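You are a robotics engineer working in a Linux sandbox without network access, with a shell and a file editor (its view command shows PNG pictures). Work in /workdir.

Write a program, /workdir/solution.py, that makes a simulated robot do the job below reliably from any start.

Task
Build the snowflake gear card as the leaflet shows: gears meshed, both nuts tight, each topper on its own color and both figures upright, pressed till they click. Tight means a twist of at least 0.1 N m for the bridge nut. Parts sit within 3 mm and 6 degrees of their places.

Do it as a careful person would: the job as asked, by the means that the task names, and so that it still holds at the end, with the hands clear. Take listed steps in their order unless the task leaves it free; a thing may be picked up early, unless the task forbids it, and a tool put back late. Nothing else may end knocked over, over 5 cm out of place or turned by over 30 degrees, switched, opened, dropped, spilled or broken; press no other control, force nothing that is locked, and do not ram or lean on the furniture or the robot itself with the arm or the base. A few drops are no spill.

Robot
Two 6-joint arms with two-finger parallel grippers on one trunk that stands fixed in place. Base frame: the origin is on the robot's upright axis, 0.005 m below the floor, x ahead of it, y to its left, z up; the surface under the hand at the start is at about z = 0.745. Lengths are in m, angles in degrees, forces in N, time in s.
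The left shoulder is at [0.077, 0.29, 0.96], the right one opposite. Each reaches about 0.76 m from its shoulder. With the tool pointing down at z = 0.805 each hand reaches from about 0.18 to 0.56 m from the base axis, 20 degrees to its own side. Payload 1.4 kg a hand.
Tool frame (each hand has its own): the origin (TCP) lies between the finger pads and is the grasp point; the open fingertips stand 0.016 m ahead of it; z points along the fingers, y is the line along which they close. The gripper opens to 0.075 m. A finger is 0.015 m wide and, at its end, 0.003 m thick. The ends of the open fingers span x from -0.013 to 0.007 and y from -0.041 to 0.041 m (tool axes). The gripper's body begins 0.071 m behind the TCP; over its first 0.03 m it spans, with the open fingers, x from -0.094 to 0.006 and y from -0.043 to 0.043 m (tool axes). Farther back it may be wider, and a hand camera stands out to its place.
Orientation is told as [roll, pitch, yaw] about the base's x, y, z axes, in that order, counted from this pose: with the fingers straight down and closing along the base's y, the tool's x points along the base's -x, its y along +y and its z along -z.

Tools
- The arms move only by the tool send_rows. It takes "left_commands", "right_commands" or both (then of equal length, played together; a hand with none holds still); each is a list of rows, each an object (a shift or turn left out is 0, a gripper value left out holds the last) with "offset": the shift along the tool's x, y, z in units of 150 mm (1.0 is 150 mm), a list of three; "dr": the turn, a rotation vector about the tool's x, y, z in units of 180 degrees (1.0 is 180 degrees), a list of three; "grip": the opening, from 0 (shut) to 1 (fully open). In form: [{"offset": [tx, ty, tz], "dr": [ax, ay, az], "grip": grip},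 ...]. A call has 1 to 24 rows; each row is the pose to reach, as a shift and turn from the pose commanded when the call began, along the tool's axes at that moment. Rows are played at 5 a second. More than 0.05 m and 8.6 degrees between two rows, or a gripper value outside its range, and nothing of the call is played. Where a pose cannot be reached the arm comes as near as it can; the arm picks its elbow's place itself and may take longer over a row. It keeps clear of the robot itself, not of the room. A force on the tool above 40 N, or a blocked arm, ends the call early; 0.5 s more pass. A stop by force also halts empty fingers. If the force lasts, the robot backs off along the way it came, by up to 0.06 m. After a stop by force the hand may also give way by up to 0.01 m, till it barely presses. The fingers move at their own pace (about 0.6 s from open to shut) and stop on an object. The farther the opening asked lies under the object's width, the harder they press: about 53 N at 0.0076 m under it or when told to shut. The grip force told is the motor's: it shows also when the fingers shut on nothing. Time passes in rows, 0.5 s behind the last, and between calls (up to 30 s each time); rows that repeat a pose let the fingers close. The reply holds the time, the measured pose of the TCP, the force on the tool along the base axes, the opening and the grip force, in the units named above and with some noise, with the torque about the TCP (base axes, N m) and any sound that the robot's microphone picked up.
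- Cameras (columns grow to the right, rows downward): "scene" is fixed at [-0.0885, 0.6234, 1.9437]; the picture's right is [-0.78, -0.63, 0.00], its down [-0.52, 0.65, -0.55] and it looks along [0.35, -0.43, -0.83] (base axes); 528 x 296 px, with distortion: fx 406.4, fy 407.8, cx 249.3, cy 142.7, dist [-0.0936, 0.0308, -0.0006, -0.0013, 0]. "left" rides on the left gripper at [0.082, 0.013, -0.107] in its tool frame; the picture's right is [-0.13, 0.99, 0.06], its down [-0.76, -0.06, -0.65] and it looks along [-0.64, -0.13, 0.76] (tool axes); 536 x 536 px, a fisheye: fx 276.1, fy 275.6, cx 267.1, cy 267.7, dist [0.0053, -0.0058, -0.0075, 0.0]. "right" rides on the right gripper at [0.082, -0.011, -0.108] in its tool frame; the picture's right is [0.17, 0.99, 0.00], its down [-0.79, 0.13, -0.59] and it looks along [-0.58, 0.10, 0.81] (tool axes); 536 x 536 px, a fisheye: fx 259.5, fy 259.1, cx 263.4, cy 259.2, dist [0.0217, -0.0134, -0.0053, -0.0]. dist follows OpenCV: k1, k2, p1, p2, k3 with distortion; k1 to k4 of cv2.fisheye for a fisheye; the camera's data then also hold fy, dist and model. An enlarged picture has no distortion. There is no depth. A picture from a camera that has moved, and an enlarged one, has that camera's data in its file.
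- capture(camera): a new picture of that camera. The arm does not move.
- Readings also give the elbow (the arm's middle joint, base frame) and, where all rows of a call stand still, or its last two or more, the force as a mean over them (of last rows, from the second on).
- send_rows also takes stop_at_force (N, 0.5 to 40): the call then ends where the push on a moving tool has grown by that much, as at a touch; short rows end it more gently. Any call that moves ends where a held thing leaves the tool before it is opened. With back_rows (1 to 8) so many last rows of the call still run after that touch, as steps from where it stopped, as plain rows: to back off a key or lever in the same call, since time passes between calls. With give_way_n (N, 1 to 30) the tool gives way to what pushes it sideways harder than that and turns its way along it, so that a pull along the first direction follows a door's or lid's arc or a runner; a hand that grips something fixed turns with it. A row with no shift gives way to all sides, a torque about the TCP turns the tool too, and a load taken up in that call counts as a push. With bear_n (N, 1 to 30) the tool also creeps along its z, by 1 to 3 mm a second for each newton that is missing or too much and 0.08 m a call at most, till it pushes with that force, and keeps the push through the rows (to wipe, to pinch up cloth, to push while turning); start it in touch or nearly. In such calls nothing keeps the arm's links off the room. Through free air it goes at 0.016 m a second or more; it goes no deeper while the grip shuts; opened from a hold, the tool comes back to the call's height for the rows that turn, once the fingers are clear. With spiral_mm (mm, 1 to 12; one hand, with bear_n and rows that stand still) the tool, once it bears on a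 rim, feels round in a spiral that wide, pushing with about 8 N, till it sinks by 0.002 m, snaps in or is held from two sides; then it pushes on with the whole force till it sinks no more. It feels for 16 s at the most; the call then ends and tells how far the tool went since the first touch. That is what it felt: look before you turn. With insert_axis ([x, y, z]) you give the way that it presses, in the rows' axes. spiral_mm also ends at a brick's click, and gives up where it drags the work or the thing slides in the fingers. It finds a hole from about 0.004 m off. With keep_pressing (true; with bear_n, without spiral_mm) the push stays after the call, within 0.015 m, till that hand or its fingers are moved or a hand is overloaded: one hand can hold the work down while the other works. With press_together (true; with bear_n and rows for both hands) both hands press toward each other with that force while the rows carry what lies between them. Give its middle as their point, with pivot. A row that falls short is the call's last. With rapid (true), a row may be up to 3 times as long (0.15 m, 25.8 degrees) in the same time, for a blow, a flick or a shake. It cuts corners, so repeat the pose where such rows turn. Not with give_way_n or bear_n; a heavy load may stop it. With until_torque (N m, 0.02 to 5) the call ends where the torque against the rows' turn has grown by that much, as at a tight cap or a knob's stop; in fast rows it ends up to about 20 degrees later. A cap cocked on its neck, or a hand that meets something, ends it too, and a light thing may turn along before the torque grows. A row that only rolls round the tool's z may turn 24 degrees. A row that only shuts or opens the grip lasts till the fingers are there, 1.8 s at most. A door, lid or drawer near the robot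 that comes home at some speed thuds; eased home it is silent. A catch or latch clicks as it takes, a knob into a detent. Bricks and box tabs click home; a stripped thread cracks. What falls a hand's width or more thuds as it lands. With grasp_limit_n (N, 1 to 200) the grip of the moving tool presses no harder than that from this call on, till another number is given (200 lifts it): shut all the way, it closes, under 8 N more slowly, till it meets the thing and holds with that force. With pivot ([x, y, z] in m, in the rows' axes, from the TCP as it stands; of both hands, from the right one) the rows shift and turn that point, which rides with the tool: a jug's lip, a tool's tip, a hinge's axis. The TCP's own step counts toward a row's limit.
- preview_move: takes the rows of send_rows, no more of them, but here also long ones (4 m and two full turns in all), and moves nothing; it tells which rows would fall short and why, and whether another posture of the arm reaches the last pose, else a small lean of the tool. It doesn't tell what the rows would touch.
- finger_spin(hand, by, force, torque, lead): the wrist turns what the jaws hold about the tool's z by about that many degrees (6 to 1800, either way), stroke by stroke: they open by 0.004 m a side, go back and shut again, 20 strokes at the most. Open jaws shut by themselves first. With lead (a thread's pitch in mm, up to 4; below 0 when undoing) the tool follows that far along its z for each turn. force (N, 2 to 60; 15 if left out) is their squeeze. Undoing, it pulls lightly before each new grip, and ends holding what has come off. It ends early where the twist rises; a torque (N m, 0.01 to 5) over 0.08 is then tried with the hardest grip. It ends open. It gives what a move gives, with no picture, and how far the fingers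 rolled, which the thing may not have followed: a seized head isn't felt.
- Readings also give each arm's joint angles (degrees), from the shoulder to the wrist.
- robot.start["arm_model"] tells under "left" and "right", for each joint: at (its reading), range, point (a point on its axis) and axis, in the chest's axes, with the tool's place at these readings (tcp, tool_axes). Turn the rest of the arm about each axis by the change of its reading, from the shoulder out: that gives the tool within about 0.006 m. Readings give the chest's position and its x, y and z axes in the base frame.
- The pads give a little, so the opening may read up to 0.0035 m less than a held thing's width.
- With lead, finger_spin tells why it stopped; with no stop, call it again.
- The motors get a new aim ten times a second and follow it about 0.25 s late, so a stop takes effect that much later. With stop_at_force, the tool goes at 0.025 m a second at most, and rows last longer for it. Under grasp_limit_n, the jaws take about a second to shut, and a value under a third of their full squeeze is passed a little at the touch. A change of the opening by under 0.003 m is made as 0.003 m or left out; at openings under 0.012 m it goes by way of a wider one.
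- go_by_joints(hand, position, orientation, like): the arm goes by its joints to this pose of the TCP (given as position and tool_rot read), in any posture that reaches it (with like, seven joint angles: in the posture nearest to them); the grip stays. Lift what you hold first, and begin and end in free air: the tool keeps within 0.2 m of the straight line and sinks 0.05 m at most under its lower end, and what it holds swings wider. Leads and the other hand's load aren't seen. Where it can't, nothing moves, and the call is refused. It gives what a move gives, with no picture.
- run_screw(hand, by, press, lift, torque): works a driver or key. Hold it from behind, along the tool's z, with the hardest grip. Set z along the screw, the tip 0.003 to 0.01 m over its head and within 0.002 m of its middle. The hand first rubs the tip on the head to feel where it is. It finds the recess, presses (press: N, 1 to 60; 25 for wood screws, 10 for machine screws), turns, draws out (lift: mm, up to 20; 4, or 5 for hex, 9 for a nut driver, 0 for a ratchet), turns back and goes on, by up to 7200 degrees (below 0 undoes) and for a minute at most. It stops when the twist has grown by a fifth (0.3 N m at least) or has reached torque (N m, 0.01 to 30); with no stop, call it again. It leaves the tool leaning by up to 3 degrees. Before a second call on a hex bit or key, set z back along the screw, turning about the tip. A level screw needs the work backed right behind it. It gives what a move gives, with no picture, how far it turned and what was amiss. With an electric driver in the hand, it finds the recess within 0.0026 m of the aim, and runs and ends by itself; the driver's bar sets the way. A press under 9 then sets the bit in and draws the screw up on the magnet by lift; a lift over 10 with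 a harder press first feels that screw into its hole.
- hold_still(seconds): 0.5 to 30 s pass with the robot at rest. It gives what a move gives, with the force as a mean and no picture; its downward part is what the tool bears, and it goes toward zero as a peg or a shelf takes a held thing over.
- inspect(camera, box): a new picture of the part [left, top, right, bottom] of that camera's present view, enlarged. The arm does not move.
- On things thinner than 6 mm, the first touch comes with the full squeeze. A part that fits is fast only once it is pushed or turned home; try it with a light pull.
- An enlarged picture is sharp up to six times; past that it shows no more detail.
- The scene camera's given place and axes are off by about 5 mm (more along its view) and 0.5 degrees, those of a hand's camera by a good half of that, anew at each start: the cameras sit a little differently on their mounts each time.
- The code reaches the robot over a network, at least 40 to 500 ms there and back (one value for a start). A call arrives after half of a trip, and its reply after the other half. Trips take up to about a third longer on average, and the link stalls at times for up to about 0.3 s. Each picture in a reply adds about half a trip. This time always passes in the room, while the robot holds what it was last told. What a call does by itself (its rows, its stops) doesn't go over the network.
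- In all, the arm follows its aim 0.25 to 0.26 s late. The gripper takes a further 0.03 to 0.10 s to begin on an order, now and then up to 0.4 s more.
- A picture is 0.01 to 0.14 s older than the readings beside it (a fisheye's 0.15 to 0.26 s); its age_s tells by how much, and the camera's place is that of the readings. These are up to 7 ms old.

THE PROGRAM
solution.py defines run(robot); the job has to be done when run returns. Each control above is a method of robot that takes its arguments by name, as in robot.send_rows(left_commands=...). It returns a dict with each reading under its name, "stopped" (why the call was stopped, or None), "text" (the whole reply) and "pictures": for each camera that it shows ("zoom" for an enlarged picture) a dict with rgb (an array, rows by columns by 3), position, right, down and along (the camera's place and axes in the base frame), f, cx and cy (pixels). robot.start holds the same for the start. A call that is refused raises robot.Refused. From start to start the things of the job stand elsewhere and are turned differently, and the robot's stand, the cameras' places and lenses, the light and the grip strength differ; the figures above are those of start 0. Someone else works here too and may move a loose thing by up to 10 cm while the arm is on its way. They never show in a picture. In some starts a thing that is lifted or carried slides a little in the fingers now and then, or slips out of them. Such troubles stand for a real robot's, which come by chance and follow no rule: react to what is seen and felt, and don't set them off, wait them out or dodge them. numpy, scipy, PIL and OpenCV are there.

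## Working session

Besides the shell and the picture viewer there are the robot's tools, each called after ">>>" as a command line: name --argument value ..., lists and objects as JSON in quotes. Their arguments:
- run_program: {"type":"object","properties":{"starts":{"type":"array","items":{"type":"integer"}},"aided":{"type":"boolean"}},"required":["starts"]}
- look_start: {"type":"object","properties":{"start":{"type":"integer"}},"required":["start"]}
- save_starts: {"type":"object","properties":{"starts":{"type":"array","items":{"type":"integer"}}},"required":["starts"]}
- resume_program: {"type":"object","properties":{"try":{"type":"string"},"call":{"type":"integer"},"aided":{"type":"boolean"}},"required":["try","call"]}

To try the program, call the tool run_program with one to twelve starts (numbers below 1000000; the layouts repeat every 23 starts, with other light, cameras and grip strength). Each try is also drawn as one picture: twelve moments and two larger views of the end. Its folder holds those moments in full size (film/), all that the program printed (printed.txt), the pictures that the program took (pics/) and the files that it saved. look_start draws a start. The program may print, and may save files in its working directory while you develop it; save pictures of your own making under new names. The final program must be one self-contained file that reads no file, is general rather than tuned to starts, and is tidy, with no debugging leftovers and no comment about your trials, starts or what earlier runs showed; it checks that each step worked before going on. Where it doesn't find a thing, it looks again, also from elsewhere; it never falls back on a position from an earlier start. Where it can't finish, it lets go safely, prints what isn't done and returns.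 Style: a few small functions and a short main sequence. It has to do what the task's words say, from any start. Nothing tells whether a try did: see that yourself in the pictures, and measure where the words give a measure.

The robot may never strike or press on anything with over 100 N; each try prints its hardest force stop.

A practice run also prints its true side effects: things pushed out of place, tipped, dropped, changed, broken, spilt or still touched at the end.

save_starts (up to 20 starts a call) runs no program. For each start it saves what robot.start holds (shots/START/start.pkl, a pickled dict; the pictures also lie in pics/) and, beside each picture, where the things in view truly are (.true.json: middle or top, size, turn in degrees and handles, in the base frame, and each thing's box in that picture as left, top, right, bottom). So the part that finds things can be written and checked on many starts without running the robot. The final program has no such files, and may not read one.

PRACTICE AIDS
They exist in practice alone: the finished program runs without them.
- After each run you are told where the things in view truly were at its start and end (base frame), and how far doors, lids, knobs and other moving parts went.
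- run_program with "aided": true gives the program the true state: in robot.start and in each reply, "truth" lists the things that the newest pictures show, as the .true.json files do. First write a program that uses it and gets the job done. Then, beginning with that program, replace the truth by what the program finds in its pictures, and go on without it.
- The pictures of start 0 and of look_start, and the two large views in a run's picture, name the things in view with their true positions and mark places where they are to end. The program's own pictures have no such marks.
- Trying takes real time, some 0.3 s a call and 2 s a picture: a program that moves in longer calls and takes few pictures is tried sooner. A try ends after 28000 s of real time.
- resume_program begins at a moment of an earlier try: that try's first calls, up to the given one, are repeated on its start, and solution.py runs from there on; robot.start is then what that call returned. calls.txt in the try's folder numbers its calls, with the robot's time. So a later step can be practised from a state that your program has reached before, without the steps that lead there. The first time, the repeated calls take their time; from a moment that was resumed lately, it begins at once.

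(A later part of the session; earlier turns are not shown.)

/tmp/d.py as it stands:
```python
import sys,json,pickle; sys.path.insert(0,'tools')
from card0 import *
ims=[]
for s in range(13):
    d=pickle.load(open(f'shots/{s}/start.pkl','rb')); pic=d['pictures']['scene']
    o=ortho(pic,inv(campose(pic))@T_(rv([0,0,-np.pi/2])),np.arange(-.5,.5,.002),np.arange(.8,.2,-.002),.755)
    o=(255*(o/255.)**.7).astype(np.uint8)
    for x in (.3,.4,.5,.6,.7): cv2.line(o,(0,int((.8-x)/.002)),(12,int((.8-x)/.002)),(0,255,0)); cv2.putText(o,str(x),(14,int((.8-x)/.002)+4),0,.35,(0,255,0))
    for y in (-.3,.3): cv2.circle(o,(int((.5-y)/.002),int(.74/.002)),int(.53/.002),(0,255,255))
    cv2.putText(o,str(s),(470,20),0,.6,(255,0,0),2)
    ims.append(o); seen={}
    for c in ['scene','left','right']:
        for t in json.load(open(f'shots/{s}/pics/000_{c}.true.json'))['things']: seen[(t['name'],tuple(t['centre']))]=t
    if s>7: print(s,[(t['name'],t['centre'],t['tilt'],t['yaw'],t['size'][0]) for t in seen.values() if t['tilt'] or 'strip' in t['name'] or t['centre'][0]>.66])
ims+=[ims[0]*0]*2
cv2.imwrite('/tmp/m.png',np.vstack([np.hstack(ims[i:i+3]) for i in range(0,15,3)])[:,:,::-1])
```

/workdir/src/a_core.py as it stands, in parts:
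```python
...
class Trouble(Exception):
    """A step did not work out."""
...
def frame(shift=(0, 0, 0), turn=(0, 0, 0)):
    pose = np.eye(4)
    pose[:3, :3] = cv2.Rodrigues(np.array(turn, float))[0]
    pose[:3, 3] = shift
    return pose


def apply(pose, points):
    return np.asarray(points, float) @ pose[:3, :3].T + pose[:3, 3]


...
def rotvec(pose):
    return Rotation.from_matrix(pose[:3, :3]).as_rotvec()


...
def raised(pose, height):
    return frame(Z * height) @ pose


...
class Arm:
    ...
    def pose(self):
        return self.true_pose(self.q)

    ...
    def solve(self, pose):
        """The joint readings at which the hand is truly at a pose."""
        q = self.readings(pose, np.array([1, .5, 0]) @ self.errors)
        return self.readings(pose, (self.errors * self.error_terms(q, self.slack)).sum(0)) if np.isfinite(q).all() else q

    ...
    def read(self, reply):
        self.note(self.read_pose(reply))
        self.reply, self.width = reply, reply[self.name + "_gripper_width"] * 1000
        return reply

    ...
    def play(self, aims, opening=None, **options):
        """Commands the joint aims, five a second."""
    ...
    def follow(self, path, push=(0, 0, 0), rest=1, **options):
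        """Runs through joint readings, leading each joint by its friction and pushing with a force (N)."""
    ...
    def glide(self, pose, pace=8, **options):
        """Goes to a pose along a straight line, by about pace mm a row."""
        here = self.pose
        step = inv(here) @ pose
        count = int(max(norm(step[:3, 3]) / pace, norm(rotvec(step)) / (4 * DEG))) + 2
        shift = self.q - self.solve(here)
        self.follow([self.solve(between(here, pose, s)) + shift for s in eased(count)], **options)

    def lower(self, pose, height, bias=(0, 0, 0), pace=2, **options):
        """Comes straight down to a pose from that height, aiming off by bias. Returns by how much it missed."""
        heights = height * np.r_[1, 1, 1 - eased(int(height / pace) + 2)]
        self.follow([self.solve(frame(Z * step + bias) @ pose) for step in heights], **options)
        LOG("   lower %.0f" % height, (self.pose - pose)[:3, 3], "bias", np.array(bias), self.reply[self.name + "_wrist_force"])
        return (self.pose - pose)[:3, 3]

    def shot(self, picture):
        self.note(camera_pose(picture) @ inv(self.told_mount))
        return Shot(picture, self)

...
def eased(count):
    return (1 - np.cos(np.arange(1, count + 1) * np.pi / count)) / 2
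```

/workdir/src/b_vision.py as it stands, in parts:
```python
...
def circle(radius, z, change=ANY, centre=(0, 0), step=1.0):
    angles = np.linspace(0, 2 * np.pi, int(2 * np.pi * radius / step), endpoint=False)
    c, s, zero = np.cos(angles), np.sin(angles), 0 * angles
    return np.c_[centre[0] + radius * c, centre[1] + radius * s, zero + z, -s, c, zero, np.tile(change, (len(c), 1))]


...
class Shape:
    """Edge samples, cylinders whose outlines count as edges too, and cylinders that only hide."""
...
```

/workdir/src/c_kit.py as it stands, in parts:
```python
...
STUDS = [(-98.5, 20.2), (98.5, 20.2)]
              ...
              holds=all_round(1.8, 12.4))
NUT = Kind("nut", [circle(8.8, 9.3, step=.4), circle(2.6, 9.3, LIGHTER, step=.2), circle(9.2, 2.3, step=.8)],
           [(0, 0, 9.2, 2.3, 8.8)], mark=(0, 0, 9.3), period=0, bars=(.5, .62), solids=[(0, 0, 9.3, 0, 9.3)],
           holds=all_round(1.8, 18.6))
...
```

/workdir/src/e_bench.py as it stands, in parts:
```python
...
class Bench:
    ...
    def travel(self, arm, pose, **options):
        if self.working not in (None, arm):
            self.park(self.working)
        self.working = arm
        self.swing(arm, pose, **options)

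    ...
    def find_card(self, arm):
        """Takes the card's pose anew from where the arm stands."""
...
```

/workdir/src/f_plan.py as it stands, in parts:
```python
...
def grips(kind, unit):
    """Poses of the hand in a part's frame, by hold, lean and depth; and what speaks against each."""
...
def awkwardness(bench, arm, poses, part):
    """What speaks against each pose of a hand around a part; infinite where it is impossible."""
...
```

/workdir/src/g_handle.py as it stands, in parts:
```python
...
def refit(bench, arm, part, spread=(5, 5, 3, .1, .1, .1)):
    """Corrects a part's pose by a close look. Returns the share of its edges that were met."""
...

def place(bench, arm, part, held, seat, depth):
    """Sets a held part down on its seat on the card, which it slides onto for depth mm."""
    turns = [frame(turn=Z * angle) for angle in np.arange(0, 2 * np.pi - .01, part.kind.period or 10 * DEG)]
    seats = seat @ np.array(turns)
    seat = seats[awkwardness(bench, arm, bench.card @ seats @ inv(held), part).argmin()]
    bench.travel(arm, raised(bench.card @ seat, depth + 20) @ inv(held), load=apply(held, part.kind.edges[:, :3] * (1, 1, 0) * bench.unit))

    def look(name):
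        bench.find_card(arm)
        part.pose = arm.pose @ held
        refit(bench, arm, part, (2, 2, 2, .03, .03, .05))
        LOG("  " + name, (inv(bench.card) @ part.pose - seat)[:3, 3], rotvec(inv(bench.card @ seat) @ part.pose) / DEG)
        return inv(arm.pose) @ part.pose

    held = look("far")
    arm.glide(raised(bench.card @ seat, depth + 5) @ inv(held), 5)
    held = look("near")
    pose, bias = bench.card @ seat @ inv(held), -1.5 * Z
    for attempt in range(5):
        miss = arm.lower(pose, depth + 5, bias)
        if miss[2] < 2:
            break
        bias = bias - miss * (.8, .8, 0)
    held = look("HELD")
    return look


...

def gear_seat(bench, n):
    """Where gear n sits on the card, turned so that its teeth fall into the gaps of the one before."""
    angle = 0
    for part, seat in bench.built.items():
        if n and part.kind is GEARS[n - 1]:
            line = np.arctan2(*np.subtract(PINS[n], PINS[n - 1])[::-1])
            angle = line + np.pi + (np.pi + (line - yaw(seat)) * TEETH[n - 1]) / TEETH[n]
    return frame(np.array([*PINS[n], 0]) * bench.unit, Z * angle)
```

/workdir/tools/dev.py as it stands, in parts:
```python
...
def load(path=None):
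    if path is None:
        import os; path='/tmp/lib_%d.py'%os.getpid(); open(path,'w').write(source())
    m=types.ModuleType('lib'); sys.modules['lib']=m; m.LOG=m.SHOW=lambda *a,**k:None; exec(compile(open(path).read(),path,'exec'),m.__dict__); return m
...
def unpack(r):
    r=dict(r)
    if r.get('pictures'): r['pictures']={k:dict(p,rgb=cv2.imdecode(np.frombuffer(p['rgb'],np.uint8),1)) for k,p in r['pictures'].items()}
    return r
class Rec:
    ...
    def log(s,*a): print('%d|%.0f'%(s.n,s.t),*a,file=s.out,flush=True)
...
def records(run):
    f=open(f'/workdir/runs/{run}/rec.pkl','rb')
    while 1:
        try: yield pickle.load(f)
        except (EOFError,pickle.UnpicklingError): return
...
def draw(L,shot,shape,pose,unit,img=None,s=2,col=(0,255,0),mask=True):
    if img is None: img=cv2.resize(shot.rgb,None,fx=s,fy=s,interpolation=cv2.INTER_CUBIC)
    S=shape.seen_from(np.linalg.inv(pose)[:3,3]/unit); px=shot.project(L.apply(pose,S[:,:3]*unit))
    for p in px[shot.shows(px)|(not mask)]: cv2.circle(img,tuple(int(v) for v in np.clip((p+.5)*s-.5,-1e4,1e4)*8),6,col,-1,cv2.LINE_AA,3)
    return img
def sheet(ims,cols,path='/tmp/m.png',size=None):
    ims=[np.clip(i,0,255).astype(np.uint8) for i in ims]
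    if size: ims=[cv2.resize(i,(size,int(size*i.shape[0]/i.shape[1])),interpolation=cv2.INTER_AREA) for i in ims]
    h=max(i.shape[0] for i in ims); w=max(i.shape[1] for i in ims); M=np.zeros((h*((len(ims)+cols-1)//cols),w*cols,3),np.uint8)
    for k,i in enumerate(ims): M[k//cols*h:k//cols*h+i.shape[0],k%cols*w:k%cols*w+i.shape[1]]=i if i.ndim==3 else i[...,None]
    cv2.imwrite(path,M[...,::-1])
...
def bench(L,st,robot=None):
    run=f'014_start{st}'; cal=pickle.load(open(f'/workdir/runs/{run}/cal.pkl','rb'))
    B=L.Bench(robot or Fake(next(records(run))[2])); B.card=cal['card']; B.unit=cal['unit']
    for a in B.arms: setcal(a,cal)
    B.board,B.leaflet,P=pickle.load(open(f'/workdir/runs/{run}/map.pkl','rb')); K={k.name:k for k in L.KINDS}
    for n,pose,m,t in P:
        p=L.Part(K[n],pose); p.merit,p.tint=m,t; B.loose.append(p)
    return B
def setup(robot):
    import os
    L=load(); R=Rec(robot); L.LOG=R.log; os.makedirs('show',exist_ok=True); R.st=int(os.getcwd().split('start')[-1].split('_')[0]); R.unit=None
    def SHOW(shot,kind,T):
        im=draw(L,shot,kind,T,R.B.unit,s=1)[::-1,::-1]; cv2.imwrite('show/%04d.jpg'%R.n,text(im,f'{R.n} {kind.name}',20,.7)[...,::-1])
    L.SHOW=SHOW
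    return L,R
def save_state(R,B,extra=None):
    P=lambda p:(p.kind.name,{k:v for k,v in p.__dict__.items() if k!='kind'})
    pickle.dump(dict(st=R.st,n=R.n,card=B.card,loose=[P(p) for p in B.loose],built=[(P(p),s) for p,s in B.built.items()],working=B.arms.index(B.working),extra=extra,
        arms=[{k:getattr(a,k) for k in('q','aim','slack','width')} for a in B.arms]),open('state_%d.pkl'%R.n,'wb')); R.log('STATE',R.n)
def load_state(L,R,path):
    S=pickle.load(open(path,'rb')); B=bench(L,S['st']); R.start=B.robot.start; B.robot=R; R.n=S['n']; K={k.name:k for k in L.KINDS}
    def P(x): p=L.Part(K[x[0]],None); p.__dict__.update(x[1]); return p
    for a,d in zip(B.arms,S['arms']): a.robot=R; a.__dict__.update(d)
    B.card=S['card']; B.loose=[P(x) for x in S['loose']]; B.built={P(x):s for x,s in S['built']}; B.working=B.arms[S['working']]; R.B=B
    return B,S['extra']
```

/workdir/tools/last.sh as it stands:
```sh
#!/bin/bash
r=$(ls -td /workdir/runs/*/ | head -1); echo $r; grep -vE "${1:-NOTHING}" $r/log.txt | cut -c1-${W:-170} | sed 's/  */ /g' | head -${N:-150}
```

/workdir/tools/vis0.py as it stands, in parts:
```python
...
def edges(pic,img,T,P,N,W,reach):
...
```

>>> resume_program --try "023_start12" --call 250 --aided true

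```text
start 12: the program ran to its end; ended at 505 s after 22 calls; force stops 0; side effects: gear nut0 is still touched; picture: runs/024_start12/film.png
truly, at the start (base frame, m): red gear middle [0.304, 0.059, 0.765], turned -157.0 degrees; green gear middle [0.326, 0.273, 0.764], turned -24.0 degrees; yellow gear middle [0.236, 0.202, 0.763], turned -141.0 degrees; blue gear middle [0.534, 0.209, 0.765], turned 113.0 degrees; pink gear middle [0.509, 0.147, 0.765], turned -130.0 degrees; teal gear middle [0.356, 0.194, 0.765], turned -130.0 degrees; steel spacer middle [0.399, 0.247, 0.759], turned 81.0 degrees; steel spacer middle [0.325, -0.073, 0.759], turned 178.0 degrees; white bridge strip middle [0.258, -0.144, 0.763], turned -90.0 degrees; red snowflake topper middle [0.327, -0.252, 0.764], turned -32.0 degrees; green snowflake topper middle [0.532, -0.262, 0.759], turned 132.0 degrees; yellow snowflake topper middle [0.522, -0.317, 0.759], turned -114.0 degrees; blue snowflake topper middle [0.525, -0.057, 0.759], turned -155.0 degrees; pink snowflake topper middle [0.198, -0.363, 0.753], turned -104.0 degrees; teal snowflake topper middle [0.544, -0.098, 0.759], turned -72.0 degrees; bridge nut middle [0.272, -0.389, 0.759], turned 85.0 degrees
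truly, at the end (base frame, m): red gear middle [0.465, -0.004, 0.771], turned 166.0 degrees; green gear middle [0.447, -0.035, 0.771], turned -117.0 degrees; yellow gear middle [0.459, -0.071, 0.771], turned -172.0 degrees; blue gear middle [0.439, -0.104, 0.771], turned 65.0 degrees; pink gear middle [0.452, -0.143, 0.771], turned -150.0 degrees; teal gear middle [0.433, -0.174, 0.771], turned -168.0 degrees; steel spacer middle [0.462, 0.035, 0.765], turned 57.0 degrees; white bridge strip middle [0.449, -0.09, 0.773], turned -96.0 degrees; red snowflake topper middle [0.327, -0.252, 0.764], turned -32.0 degrees; green snowflake topper middle [0.532, -0.262, 0.759], turned 132.0 degrees; yellow snowflake topper middle [0.522, -0.317, 0.759], turned -114.0 degrees; blue snowflake topper middle [0.525, -0.057, 0.759], turned -155.0 degrees; teal snowflake topper middle [0.544, -0.098, 0.759], turned -72.0 degrees; bridge nut middle [0.437, -0.215, 0.787], turned -117.0 degrees; bridge nut middle [0.198, -0.421, 0.756], turned 61.0 degrees; gingerbread figure middle [0.361, -0.422, 0.758], turned 124.0 degrees
```

```bash
cd /workdir && W=400 tools/last.sh 'refit|  card|STATE'; head -3 runs/023_start12/calls.txt
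```

```text
/workdir/runs/024_start12/
252|466 stroke 0 [ 0.75 -3.04 6.08] [2.9, 2.7, -0.5] [-0.01, -0.07, 0.1] 22.0
254|466 seen [0.36 1.64 5.76] card yaw -95.5 [{'centre': [0.438, -0.218, 0.787], 'yaw': 122.0, 'tilt': 0, 'foot_top_z': [0.781, 0.793]}]
261|485 stroke 1 [-2.71 -2.62 6.47] [3.6, 1.2, 0.7] [0.01, -0.03, 0.04] 22.0
263|485 seen [0.38 1.62 5.47] card yaw -95.8 [{'centre': [0.437, -0.217, 0.787], 'yaw': 3.0, 'tilt': 0, 'foot_top_z': [0.781, 0.793]}]
270|504 stroke 2 [-4.31 -3.7 5.33] [2.3, 1.3, 1.9] [0.09, -0.08, 0.09] 22.0
272|504 seen [-2.89 -4.37 3.88] card yaw -96.0 [{'centre': [0.437, -0.215, 0.787], 'yaw': -117.0, 'tilt': 0, 'foot_top_z': [0.781, 0.793]}]
272|504 Traceback (most recent call last):
 File "solution.py", line 19, in run
 held,off=look(' seen'); z=off[2]
 ~~~~^^^^^^^^^^
 File "solution.py", line 12, in look
 assert s>.5
 ^^^^
AssertionError

1 2.0 s go_by_joints
2 3.6 s go_by_joints
3 9.8 s send_rows
```

```bash
cd /workdir && cat >> tools/dev.py <<'E'
def pics(L,st,run,first=0):
    """calibrated shots of a (resumed) run by call number"""
    B=bench(L,st); arms={a.name:a for a in B.arms}; out={}; it=records(run); next(it)
    for n,(name,kw,r,tag) in enumerate(it,first+1):
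        h=kw.get('camera') or kw.get('hand') or ('left' if 'left_commands' in kw else 'right')
        if h not in arms: continue
        if h+'_position' in r: arms[h].read(r)
        if r.get('pictures'): out[n]=arms[h].shot(list(unpack(r)['pictures'].values())[0]); out[n].truth=r.get('truth')
    return B,out
E
cat > /tmp/e2.py <<'E'
import sys; sys.path.insert(0,'/workdir/tools')
from dev import *
L=load(); inv=np.linalg.inv; ims=[]
card=pickle.load(open('/workdir/runs/023_start12/state_250.pkl','rb'))['card']
for run,first,ns in(('021_start12',221,(234,)),('023_start12',241,(249,)),('024_start12',250,(253,))):
  B,S=pics(L,12,run,first); u=B.unit
  for n in ns:
    s=S[n]; T,sh=L.fit(s,L.CARD,inv(s.pose)@card,u,(12,6,4,2,2),(9,9,3,.02,.02,.1)); print(sh)
    stud=L.Shape([L.circle(r,z,centre=L.STUDS[1],step=.3) for r,z in((2.3,12.8),(1.2,22.2))]+[L.circle(2.03,19.1,centre=c,step=.3) for c in L.PINS]+[L.circle(2,4,centre=c,step=.3) for c in L.PEGS])
    im=draw(L,s,L.CARD,T,u,s=1); im=draw(L,s,stud,T,u,im,s=1,col=(255,0,0)); ims.append(im[::-1,::-1])
    z=S[n+1]; im=draw(L,z,stud,inv(z.pose)@s.pose@T,u,s=1,col=(255,0,0),mask=False); im=draw(L,z,L.CARD,inv(z.pose)@s.pose@T,u,im,s=1); ims.append(im[::-1,::-1]); print((inv(z.pose)@s.pose)[:3,3])
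sheet(ims[::2]+ims[1::2],3)
E
python3 /tmp/e2.py
```

```text
0.8969072164948454
[-0.  0.  0.]
0.9904761904761905
[-0.  0. -0.]
0.8947368421052632
[-0.  0.  0.]
```

View /tmp/m.png

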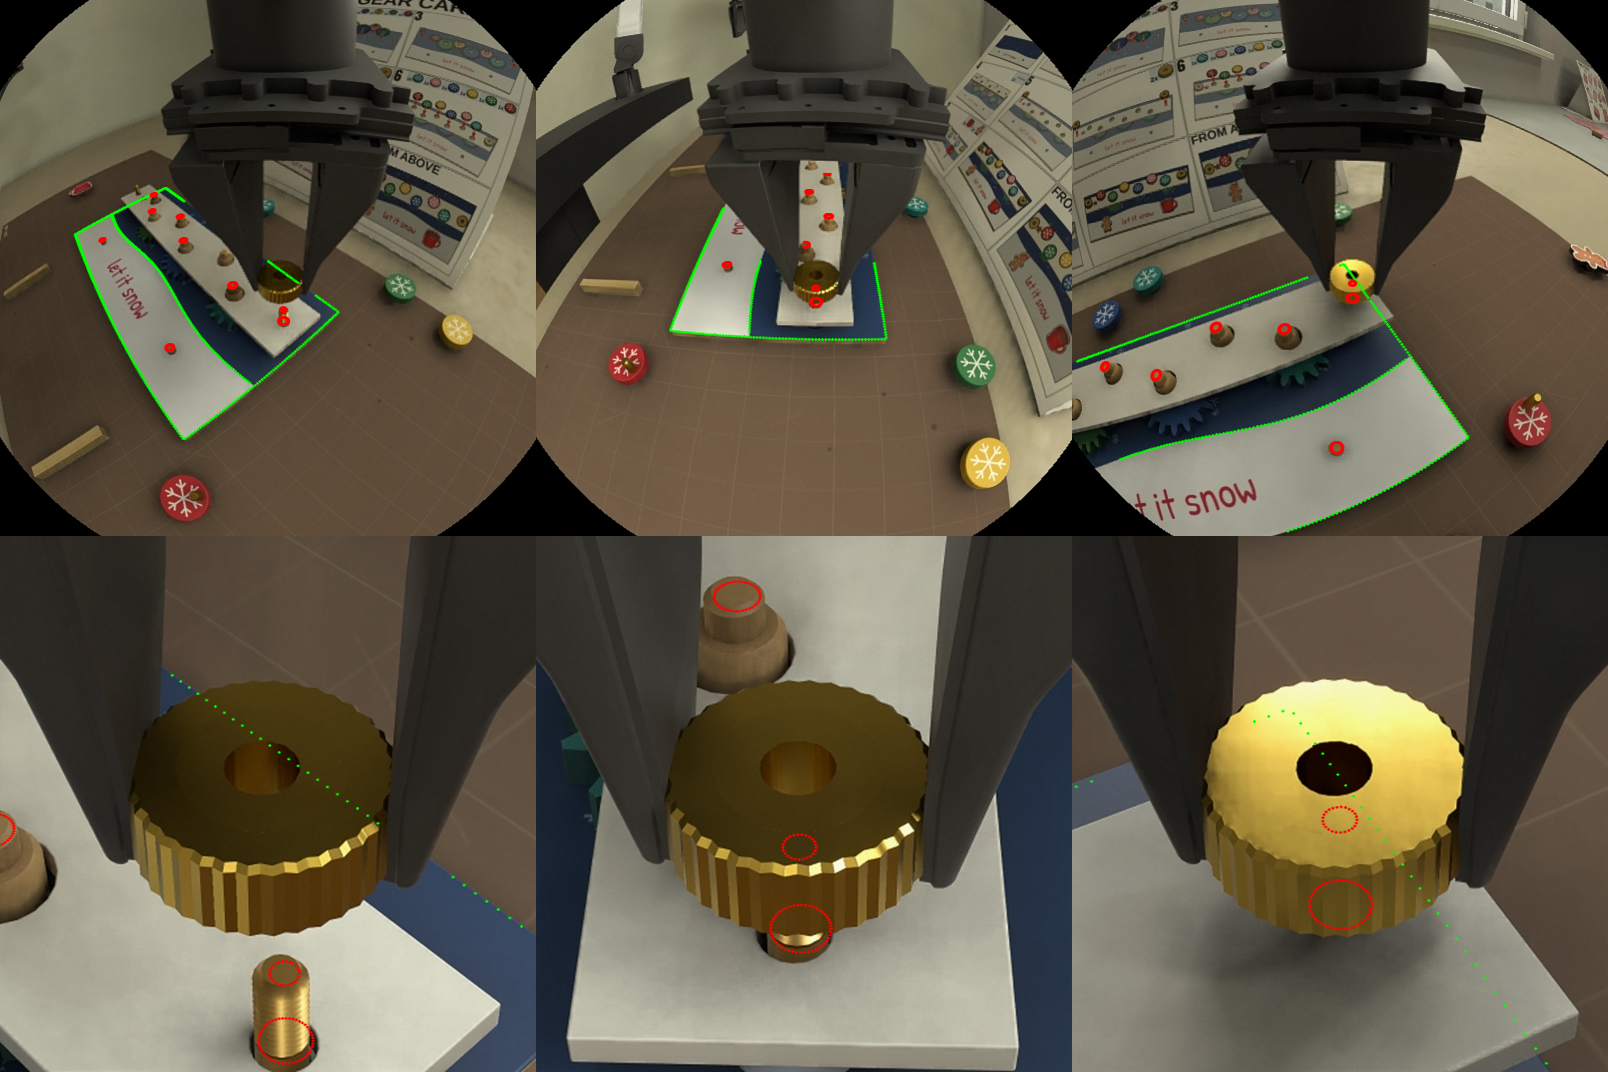

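```bash
cd /workdir && cat > /tmp/e3.py <<'E'
import sys; sys.path.insert(0,'/workdir/tools')
from dev import *
L=load(); inv=np.linalg.inv; ims=[]
st=pickle.load(open('/workdir/runs/023_start12/state_250.pkl','rb')); card=st['card']; held=st['extra']['held']
B,S=pics(L,12,'024_start12',250); u=B.unit
_,S2=pics(L,12,'023_start12',241); S.update(S2)
seat=L.frame(np.array([*L.STUDS[1],12.4])*u)
for n in (249,253,262,271):
    s=S[n]; T,sh=L.fit(s,L.CARD,inv(s.pose)@card,u,(24,16,12,6,4,2,2),(9,9,3,.02,.02,.1)); z=S[n+1]
    for rt,rh,rl,zl in((8.8,2.6,9.2,2.3),(8.66,2.6,9.15,2.3),(8.66,2.5,9.1,2.6),(8.66,2.5,9.1,2.9)):
        K=L.Shape([L.circle(rt,9.3,step=.4),L.circle(rh,9.3,step=.2),L.circle(rl,zl,step=.8)],[(0,0,rl,zl,8.8)])
        N,sh2=L.fit(z,K,T@seat@L.frame(L.Z*(12.5 if n==249 else 7)),u,(32,24,16,12,8,5,3,2),(2,2,2,.01,.01,1e-4))
        print(n,'%.2f %.2f'%(sh,sh2),(inv(T@seat)@N)[:3,3],L.rotvec(inv(T@seat)@N)/L.DEG,'ray',-(inv(T@seat))[:3,3].round())
    ims.append(draw(L,z,K,N,u,s=2)[::-1,::-1][200:900,200:900])
sheet(ims[:2],2)
E
python3 /tmp/e3.py
```

```text
249 0.99 0.79 [ 0.03  0.   11.2 ] [-0.01 -0.01  0.  ] ray [ -99.   -4. -126.]
249 0.99 0.73 [ 1.09  0.06 12.33] [ 0.04  0.13 -0.  ] ray [ -99.   -4. -126.]
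249 0.99 0.68 [ 2.07  0.13 13.28] [ 0.06 -0.12  0.  ] ray [ -99.   -4. -126.]
249 0.99 0.69 [ 2.51  0.11 13.69] [ 0.03 -0.33 -0.  ] ray [ -99.   -4. -126.]
253 0.89 0.80 [0.19 1.33 6.09] [ 0.33 -0.2  -0.  ] ray [  44.   87. -122.]
253 0.89 0.76 [-0.37  0.23  7.4 ] [ 0.39 -0.21 -0.  ] ray [  44.   87. -122.]
253 0.89 0.82 [-0.78 -0.6   8.31] [ 0.16 -0.1  -0.  ] ray [  44.   87. -122.]
253 0.89 0.83 [-0.88 -0.81  8.53] [ 0.04 -0.05 -0.  ] ray [  44.   87. -122.]
262 0.91 0.82 [0.34 1.55 5.54] [ 0.46 -0.25 -0.  ] ray [  46.   87. -121.]
262 0.91 0.79 [-0.28  0.38  6.92] [ 0.48 -0.26 -0.  ] ray [  46.   87. -121.]
262 0.91 0.83 [-0.81 -0.63  8.02] [ 0.17 -0.07 -0.  ] ray [  46.   87. -121.]
262 0.91 0.83 [-0.87 -0.74  8.14] [ 0.11 -0.04 -0.  ] ray [  46.   87. -121.]
271 0.92 0.85 [0.25 1.44 5.32] [ 0.33 -0.14  0.  ] ray [  47.   88. -121.]
271 0.92 0.80 [-0.36  0.29  6.66] [ 0.4  -0.13  0.  ] ray [  47.   88. -121.]
271 0.92 0.86 [-0.78 -0.49  7.53] [ 0.23 -0.02  0.  ] ray [  47.   88. -121.]
271 0.92 0.85 [-0.98 -0.87  7.91] [ 0.02  0.1  -0.  ] ray [  47.   88. -121.]
```

View /tmp/m.png

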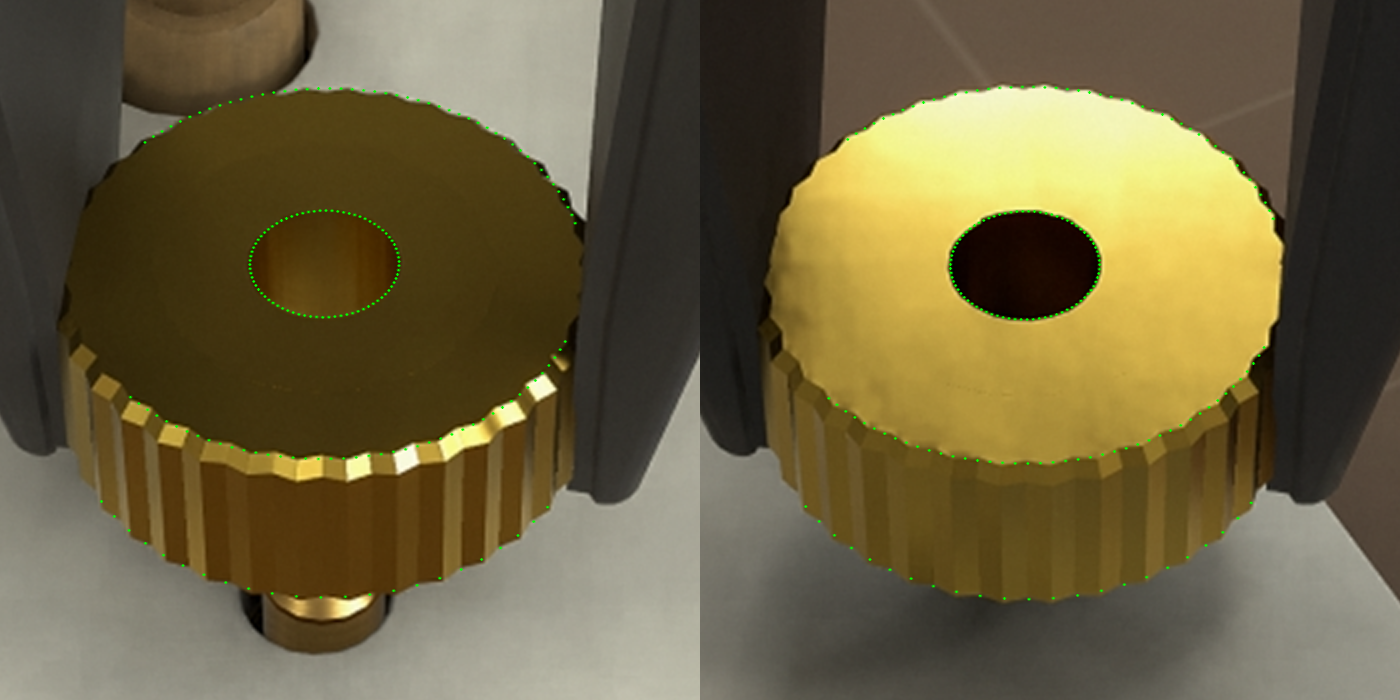

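```bash
cd /workdir && sed -i 's/NUT = Kind("nut", \[circle(8.8, 9.3, step=.4), circle(2.6, 9.3, LIGHTER, step=.2), circle(9.2, 2.3, step=.8)\],/NUT = Kind("nut", [circle(8.74, 9.3, step=.4), circle(2.53, 9.3, LIGHTER, step=.2), circle(9.19, 2.5, step=.8)],/; s/\[(0, 0, 9.2, 2.3, 8.8)\], mark/[(0, 0, 9.19, 2.5, 8.8)], mark/' src/c_kit.py && grep -n -A2 '^NUT' src/c_kit.py && rm -rf runs/02[34]_start12/pics && cat > solution.py <<'E'
import sys; sys.path.insert(0,'/workdir/tools')
from dev import *
def run(robot):
    L,R=setup(robot); D=L.DEG; inv=np.linalg.inv; Z=L.Z; frame=L.frame
    B,x=load_state(L,R,'/workdir/runs/023_start12/state_250.pkl'); u=B.unit; held=x['held']; mid=x['mid']; p=B.loose[x['i']]; a=B.working
    try:
        seat=frame(np.array([*L.STUDS[1],12.4])*u); rng=np.random.default_rng(0)
        P=lambda z,off=(0,0): B.card@seat@frame((*off,z),Z*(mid+20*D))@inv(held)
        B.find_card(a); p.pose=a.pose@held; L.refit(B,a,p,(2,2,2,.03,.03,1e-4)); held=inv(a.pose)@p.pose
        a.glide(L.raised(a.pose,10)); a.glide(P(20))
        at=lambda:(inv(B.card@seat)@a.pose@held)[:3,3]
        for rad,over in((3,3),(3,7),(5,3),(5,7)):
          for k in range(7):
            a.glide(P(18),3); B.find_card(a); w=k*2.4; off=1.6*np.array([np.cos(w),np.sin(w)])
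            a.lower(P(9.5,off),8,pace=1); first=at()
            if first[2]>10.8:
                t=np.arange(1,24)/23; c=rad*np.sin(t*4*np.pi)*np.exp(1j*(t*np.pi+rng.uniform(0,6)))
                a.follow([a.solve(P(12.5-over,off+[v.real,v.imag])) for v in c])
            R.log('T',rad,over,off,first,at(),'OK' if at()[2]<10.8 else '')
    except Exception: R.log(traceback.format_exc())
E
```

```text
89:NUT = Kind("nut", [circle(8.74, 9.3, step=.4), circle(2.53, 9.3, LIGHTER, step=.2), circle(9.19, 2.5, step=.8)],
90-           [(0, 0, 9.19, 2.5, 8.8)], mark=(0, 0, 9.3), period=0, bars=(.5, .62), solids=[(0, 0, 9.3, 0, 9.3)],
91-           holds=all_round(1.8, 18.6))
```

>>> resume_program --try "023_start12" --call 250

```text
start 12: the program ran to its end; ended at 654 s after 92 calls; force stops 0; side effects: gear nut0 is still touched; picture: runs/025_start12/film.png
truly, at the start (base frame, m): red gear middle [0.304, 0.059, 0.765], turned -157.0 degrees; green gear middle [0.326, 0.273, 0.764], turned -24.0 degrees; yellow gear middle [0.236, 0.202, 0.763], turned -141.0 degrees; blue gear middle [0.534, 0.209, 0.765], turned 113.0 degrees; pink gear middle [0.509, 0.147, 0.765], turned -130.0 degrees; teal gear middle [0.356, 0.194, 0.765], turned -130.0 degrees; steel spacer middle [0.399, 0.247, 0.759], turned 81.0 degrees; steel spacer middle [0.325, -0.073, 0.759], turned 178.0 degrees; white bridge strip middle [0.258, -0.144, 0.763], turned -90.0 degrees; red snowflake topper middle [0.327, -0.252, 0.764], turned -32.0 degrees; green snowflake topper middle [0.532, -0.262, 0.759], turned 132.0 degrees; yellow snowflake topper middle [0.522, -0.317, 0.759], turned -114.0 degrees; blue snowflake topper middle [0.525, -0.057, 0.759],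 turned -155.0 degrees; pink snowflake topper middle [0.198, -0.363, 0.753], turned -104.0 degrees; teal snowflake topper middle [0.544, -0.098, 0.759], turned -72.0 degrees; bridge nut middle [0.272, -0.389, 0.759], turned 85.0 degrees
truly, at the end (base frame, m): red gear middle [0.454, -0.048, 0.774], turned 162.0 degrees; green gear middle [0.433, -0.077, 0.776], turned -120.0 degrees; yellow gear middle [0.443, -0.114, 0.774], turned -175.0 degrees; blue gear middle [0.421, -0.146, 0.776], turned 61.0 degrees; pink gear middle [0.43, -0.185, 0.774], turned -156.0 degrees; teal gear middle [0.409, -0.214, 0.776], turned -173.0 degrees; steel spacer middle [0.453, -0.008, 0.769], turned 52.0 degrees; steel spacer middle [0.408, -0.255, 0.769], turned 123.0 degrees; white bridge strip middle [0.431, -0.132, 0.777], turned -100.0 degrees; red snowflake topper middle [0.327, -0.255, 0.765], turned -36.0 degrees; green snowflake topper middle [0.532, -0.262, 0.759], turned 132.0 degrees; yellow snowflake topper middle [0.522, -0.317, 0.759], turned -114.0 degrees; blue snowflake topper middle [0.525, -0.057, 0.759], turned -155.0 degrees; teal snowflake topper middle [0.544, -0.098, 0.759], turned -72.0 degrees; bridge nut middle [0.411, -0.256, 0.791], turned 168.0 degrees; bridge nut middle [0.198, -0.421, 0.756], turned 61.0 degrees
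```

```bash
cd /workdir && W=400 tools/last.sh 'refit|lower|STATE'
```

```text
/workdir/runs/025_start12/
251|0 card 0.99 [ 0.03 -0.04 -0.04] tilt 0.1
256|468 card 0.92 [-0.37 0.32 0.86] tilt 0.2
258|477 T 3 3 [1.6 0. ] [ 1.58 -0.53 11.67] [ 1.57 -0.32 11.78] 
260|479 card 0.91 [-0.52 -0.7 0.07] tilt 0.1
262|488 T 3 3 [-1.18 1.08] [-1.17 0.3 11.08] [-0.73 -0.02 7.36] OK
264|490 card 0.91 [ 0.97 -2.43 2.05] tilt 0.5
265|494 T 3 3 [ 0.14 -1.59] [ 0.73 -2.57 6.3 ] [ 0.73 -2.57 6.3 ] OK
267|496 card 0.90 [ 3.26 -3.77 1.84] tilt 1.1
268|500 T 3 3 [0.97 1.27] [2.4 1.18 6.65] [2.4 1.18 6.65] OK
270|502 card 0.90 [ 4.16 -2.26 1.67] tilt 1.7
271|506 T 3 3 [-1.58 -0.28] [ 1.27 -0.61 6.96] [ 1.27 -0.61 6.96] OK
273|508 card 0.90 [ 3.06 -1.54 1.3 ] tilt 2.2
274|512 T 3 3 [ 1.35 -0.86] [ 4.07 -3.06 6.54] [ 4.07 -3.06 6.54] OK
276|515 card 0.90 [ 5.84 -3.1 2.16] tilt 3.1
277|519 T 3 3 [-0.42 1.55] [ 1.94 -0.2 7.08] [ 1.94 -0.2 7.08] OK
279|521 card 0.88 [ 3.15 -1.29 0.88] tilt 3.8
280|525 T 3 7 [1.6 0. ] [ 2.13 -2.08 6.75] [ 2.13 -2.08 6.75] OK
282|527 card 0.89 [ 3.65 -2.36 1.68] tilt 4.5
283|531 T 3 7 [-1.18 1.08] [ 1.43 -0.04 7.75] [ 1.43 -0.04 7.75] OK
285|533 card 0.89 [ 2.96 -1.57 1.53] tilt 5.3
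286|536 T 3 7 [ 0.14 -1.59] [ 2.1 -2.54 7.35] [ 2.1 -2.54 7.35] OK
288|539 card 0.91 [ 4.32 -0.93 -7.24] tilt 5.8
289|542 T 3 7 [0.97 1.27] [-0.71 0.66 9.48] [-0.71 0.66 9.48] OK
291|544 card 0.90 [ 0.24 0.34 -1.64] tilt 2.4
292|548 T 3 7 [-1.58 -0.28] [-0.23 0.27 8.95] [-0.23 0.27 8.95] OK
294|550 card 0.91 [-0.47 -0.23 -0.48] tilt 2.2
295|554 T 3 7 [ 1.35 -0.86] [ 2.03 -3.07 7.99] [ 2.03 -3.07 7.99] OK
297|556 card 0.90 [0.12 0.94 1.14] tilt 5.0
298|560 T 3 7 [-0.42 1.55] [-0.56 -0.11 7.73] [-0.56 -0.11 7.73] OK
300|562 card 0.90 [ 1.61 -1.27 2.01] tilt 4.9
301|566 T 5 3 [1.6 0. ] [3.97 2.13 7.01] [3.97 2.13 7.01] OK
303|568 card 0.89 [ 4.57 0.34 -2.49] tilt 2.3
304|572 T 5 3 [-1.18 1.08] [-0.88 0.55 9.24] [-0.88 0.55 9.24] OK
306|574 card 0.90 [ 0.78 0.69 -0.46] tilt 2.1
307|578 T 5 3 [ 0.14 -1.59] [-0.31 -2.4 9.31] [-0.31 -2.4 9.31] OK
309|580 card 0.90 [0.4 0.62 0.32] tilt 3.5
310|584 T 5 3 [0.97 1.27] [ 1.03 1.25 10.02] [ 1.03 1.25 10.02] OK
312|586 card 0.90 [-0.83 -0.76 -0.43] tilt 2.3
313|590 T 5 3 [-1.58 -0.28] [-1.39 -0.83 7.97] [-1.39 -0.83 7.97] OK
315|592 card 0.89 [0.69 1.14 0.7 ] tilt 4.9
317|602 T 5 3 [ 1.35 -0.86] [ 0.79 -1.12 11.53] [ 1.95 -0.02 11.64] 
319|604 card 0.90 [-0.69 -0.75 -0.48] tilt 3.0
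320|607 T 5 3 [-0.42 1.55] [0.06 0.96 8.42] [0.06 0.96 8.42] OK
322|609 card 0.88 [ 0.57 0.64 -0.12] tilt 2.6
323|613 T 5 7 [1.6 0. ] [0.16 0.43 9.45] [0.16 0.43 9.45] OK
325|615 card 0.91 [-0.16 -0.07 0.02] tilt 2.5
326|619 T 5 7 [-1.18 1.08] [-1.42 1.78 9.42] [-1.42 1.78 9.42] OK
328|621 card 0.89 [ 0.16 0.42 -0.09] tilt 2.4
329|625 T 5 7 [ 0.14 -1.59] [ 0.64 -1.42 9.34] [ 0.64 -1.42 9.34] OK
331|627 card 0.89 [-0.57 -0.43 0.02] tilt 2.3
332|631 T 5 7 [0.97 1.27] [0.39 0.78 9.07] [0.39 0.78 9.07] OK
334|632 card 0.89 [0.18 0.14 0.26] tilt 2.4
335|636 T 5 7 [-1.58 -0.28] [-1.09 0.34 9.71] [-1.09 0.34 9.71] OK
337|638 card 0.90 [ 0.12 -0.27 -0.33] tilt 2.3
338|642 T 5 7 [ 1.35 -0.86] [ 0.44 -1.82 8.18] [ 0.44 -1.82 8.18] OK
340|644 card 0.90 [0.08 0.98 0.75] tilt 4.9
342|654 T 5 7 [-0.42 1.55] [ 0.06 1.13 10.95] [0.07 1.43 6.24] OK
```

```bash
cd /workdir && rm -rf runs/025_start12/pics && python3 - <<'E'
p='src/g_handle.py'; s=open(p).read()
a=s.index("def place"); b=s.index("def gear_seat")
s=s[:a]+'''class Load:
    """A part in a hand, and its seat in the card's frame."""

    def __init__(self, bench, arm, part, held, seat):
        self.bench, self.arm, self.part, self.held, self.seat = bench, arm, part, held, seat

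    def hand(self, height=0, turn=0, aside=0j):
        """Where the hand is when the part is that far off its seat."""
        return self.bench.card @ frame((aside.real, aside.imag, height)) @ self.seat @ frame(turn=Z * turn) @ inv(self.held)

    def offset(self):
        """How far the part is beside its seat, and how high above it."""
        x, y, z = (inv(self.bench.card) @ self.arm.pose @ self.held - self.seat)[:3, 3]
        return x + 1j * y, z

    def move(self, steps, **options):
        self.arm.follow([self.arm.solve(self.hand(*step)) for step in steps], **options)
        self.part.pose = self.arm.pose @ self.held
        LOG("   at", np.array([self.offset()[0].real, self.offset()[0].imag, self.offset()[1]]), self.arm.reply[self.arm.name + "_wrist_force"], self.arm.reply[self.arm.name + "_torque"][2], self.arm.width)

    def look(self):
        self.bench.find_card(self.arm)
        self.part.pose = self.arm.pose @ self.held
        share = refit(self.bench, self.arm, self.part, (2, 2, 2, .03, .03, .05 if self.part.kind.period else 1e-4))
        self.held = inv(self.arm.pose) @ self.part.pose
        LOG("  seen %.2f" % share, (inv(self.bench.card) @ self.part.pose - self.seat)[:3, 3], rotvec(inv(self.bench.card @ self.seat) @ self.part.pose) / DEG)


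def bring(load, height):
    """Carries a part to that height over its seat, turned the way that suits the arm best."""
    bench, kind = load.bench, load.part.kind
    seats = load.seat @ np.array([frame(turn=Z * angle) for angle in np.arange(0, 2 * np.pi - .01, kind.period or 10 * DEG)])
    load.seat = seats[awkwardness(bench, load.arm, bench.card @ seats @ inv(load.held), load.part).argmin()]
    bench.travel(load.arm, load.hand(height + 15), load=apply(load.held, kind.edges[:, :3] * (1, 1, 0) * bench.unit))
    load.look()
    load.arm.glide(load.hand(height), 5)
    load.look()


def slide_on(load, top, foot, twist=0):
    """Lowers a part over its pin from the height top to foot; where it is held up, rubs it about and tries anew."""
    bias, rub = 0j, np.arange(1, 24) / 23
    for attempt in range(12):
        aim = .45 * attempt ** .5 * np.exp(2.4j * attempt)
        heights = top + (foot - 1.5 - top) * np.r_[0, 0, eased(int((top - foot) / 2) + 3)]
        load.move([(height, 0, aim + bias) for height in heights])
        aside, height = load.offset()
        if height > foot + 1.5:
            sweeps = np.sin(4 * np.pi * rub) * 4 * np.exp(1j * (np.pi * rub + attempt))
            load.move(zip(itertools.repeat(height - 5), twist * np.sin(2 * np.pi * rub), aim + sweeps))
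        if load.offset()[1] < foot + 1.5:
            return
        bias, top = bias + .6 * (aim - aside), load.offset()[1] + 4
        load.move([(top, 0, aim + bias)] * 2)
        load.look()
    raise Trouble("it does not go on")


def let_go(load):
    bench, arm, part = load.bench, load.arm, load.part
    arm.play([arm.aim], arm.width + 9)
    load.look()
    arm.glide(raised(arm.pose, 40))
    bench.loose.remove(part)
    bench.built[part] = inv(bench.card) @ part.pose


def widest_stroke(bench, nut):
    """A hold on a nut from which it can be turned clockwise a long way, and how far that is."""
    seat, ways = frame(bench.built[nut][:3, 3]), []
    poses = grips(NUT, bench.unit)[0][:, 1::2]
    for arm in bench.arms:
        costs = awkwardness(bench, arm, bench.card @ seat @ poses, nut)
        for steps in range(3, 13):
            worst = np.max([np.roll(costs, n, 0) for n in range(steps + 1)], 0) + ((LEANS / DEG - 10) / 20) ** 2
            first, lean = np.unravel_index(worst.argmin(), worst.shape)
            ways.append((worst.min() + 60 / steps, Load(bench, arm, nut, inv(poses[first, lean]), seat), steps * 15 * DEG))
    return min(ways, key=lambda way: way[0])


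'''+s[b:]
open(p,'w').write(s)
E
cat > solution.py <<'E'
import sys; sys.path.insert(0,'/workdir/tools')
from dev import *
def run(robot):
    L,R=setup(robot); D=L.DEG; inv=np.linalg.inv; Z=L.Z; frame=L.frame
    B,x=load_state(L,R,'/workdir/runs/023_start12/state_250.pkl'); u=B.unit; held=x['held']; mid=x['mid']; p=B.loose[x['i']]; a=B.working
    try:
        seat=frame(np.array([*L.STUDS[1],12.4])*u)
        l=L.Load(B,a,p,held,seat); a.glide(L.raised(a.pose,15)); L.bring(l,17); L.slide_on(l,17,7.5)
        l.move([(6,-s*30*D) for s in L.eased(8)]); L.let_go(l); B.built[p]=seat
        c,l,span=L.widest_stroke(B,p); a=l.arm; R.log(c,a.name,span/D,'lean',np.arcsin(-inv(l.held)[2,0])/D)
        z=7.3; op=18.6*u+10
        B.travel(a,l.hand(35),opening=op); a.glide(l.hand(z),3)
        for k in range(20):
            l.held0=l.held; B.find_card(a); p.pose=B.card@frame(Z*z)@seat; L.refit(B,a,p,(.1,.1,2,1e-3,1e-3,1e-4))
            o=(inv(B.card)@p.pose-seat)[:3,3]; z=o[2]; R.log('STROKE',k,o,'stud',(B.card@seat)[:2,3],'%.1f'%(L.yaw(B.card)/D))
            save_state(R,B,dict(held=l.held,z=z,span=span))
            if z<.8: break
            l.move([(z,0)]); a.play([a.aim],0)
            l.move([(z-.5*s,-s*span) for s in L.eased(35)])
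            a.play([a.aim],op); z-=.5
            l.move([(z,(s-1)*span) for s in L.eased(35)])
    except Exception: R.log(traceback.format_exc())
E
```

```text
(no output)
```

>>> resume_program --try "023_start12" --call 250

```text
start 12: the program ran to its end; ended at 865 s after 160 calls; force stops 0; side effects: the hand isn't clear of gear bridge; picture: runs/026_start12/film.png
truly, at the start (base frame, m): red gear middle [0.304, 0.059, 0.765], turned -157.0 degrees; green gear middle [0.326, 0.273, 0.764], turned -24.0 degrees; yellow gear middle [0.236, 0.202, 0.763], turned -141.0 degrees; blue gear middle [0.534, 0.209, 0.765], turned 113.0 degrees; pink gear middle [0.509, 0.147, 0.765], turned -130.0 degrees; teal gear middle [0.356, 0.194, 0.765], turned -130.0 degrees; steel spacer middle [0.399, 0.247, 0.759], turned 81.0 degrees; steel spacer middle [0.325, -0.073, 0.759], turned 178.0 degrees; white bridge strip middle [0.258, -0.144, 0.763], turned -90.0 degrees; red snowflake topper middle [0.327, -0.252, 0.764], turned -32.0 degrees; green snowflake topper middle [0.532, -0.262, 0.759], turned 132.0 degrees; yellow snowflake topper middle [0.522, -0.317, 0.759], turned -114.0 degrees; blue snowflake topper middle [0.525, -0.057, 0.759], turned -155.0 degrees; pink snowflake topper middle [0.198, -0.363, 0.753], turned -104.0 degrees; teal snowflake topper middle [0.544, -0.098, 0.759], turned -72.0 degrees; bridge nut middle [0.272, -0.389, 0.759], turned 85.0 degrees
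truly, at the end (base frame, m): red gear middle [0.542, -0.069, 0.771], turned 131.0 degrees; green gear middle [0.509, -0.084, 0.771], turned -151.0 degrees; yellow gear middle [0.499, -0.12, 0.771], turned 154.0 degrees; pink gear middle [0.452, -0.175, 0.771], turned 175.0 degrees; teal gear middle [0.419, -0.19, 0.771], turned 158.0 degrees; steel spacer middle [0.561, -0.034, 0.765], turned 22.0 degrees; steel spacer middle [0.399, -0.226, 0.765], turned 94.0 degrees; white bridge strip middle [0.479, -0.13, 0.773], turned -130.0 degrees; red snowflake topper middle [0.328, -0.252, 0.764], turned -32.0 degrees; green snowflake topper middle [0.532, -0.262, 0.759], turned 132.0 degrees; yellow snowflake topper middle [0.522, -0.317, 0.759], turned -114.0 degrees; blue snowflake topper middle [0.579, -0.093, 0.756], turned -136.0 degrees; pink snowflake topper middle [0.198, -0.363, 0.753], turned -104.0 degrees; teal snowflake topper middle [0.561, -0.114, 0.756], turned -58.0 degrees; bridge nut middle [0.399, -0.226, 0.781], turned 131.0 degrees; bridge nut middle [0.198, -0.421, 0.756], turned 61.0 degrees
```

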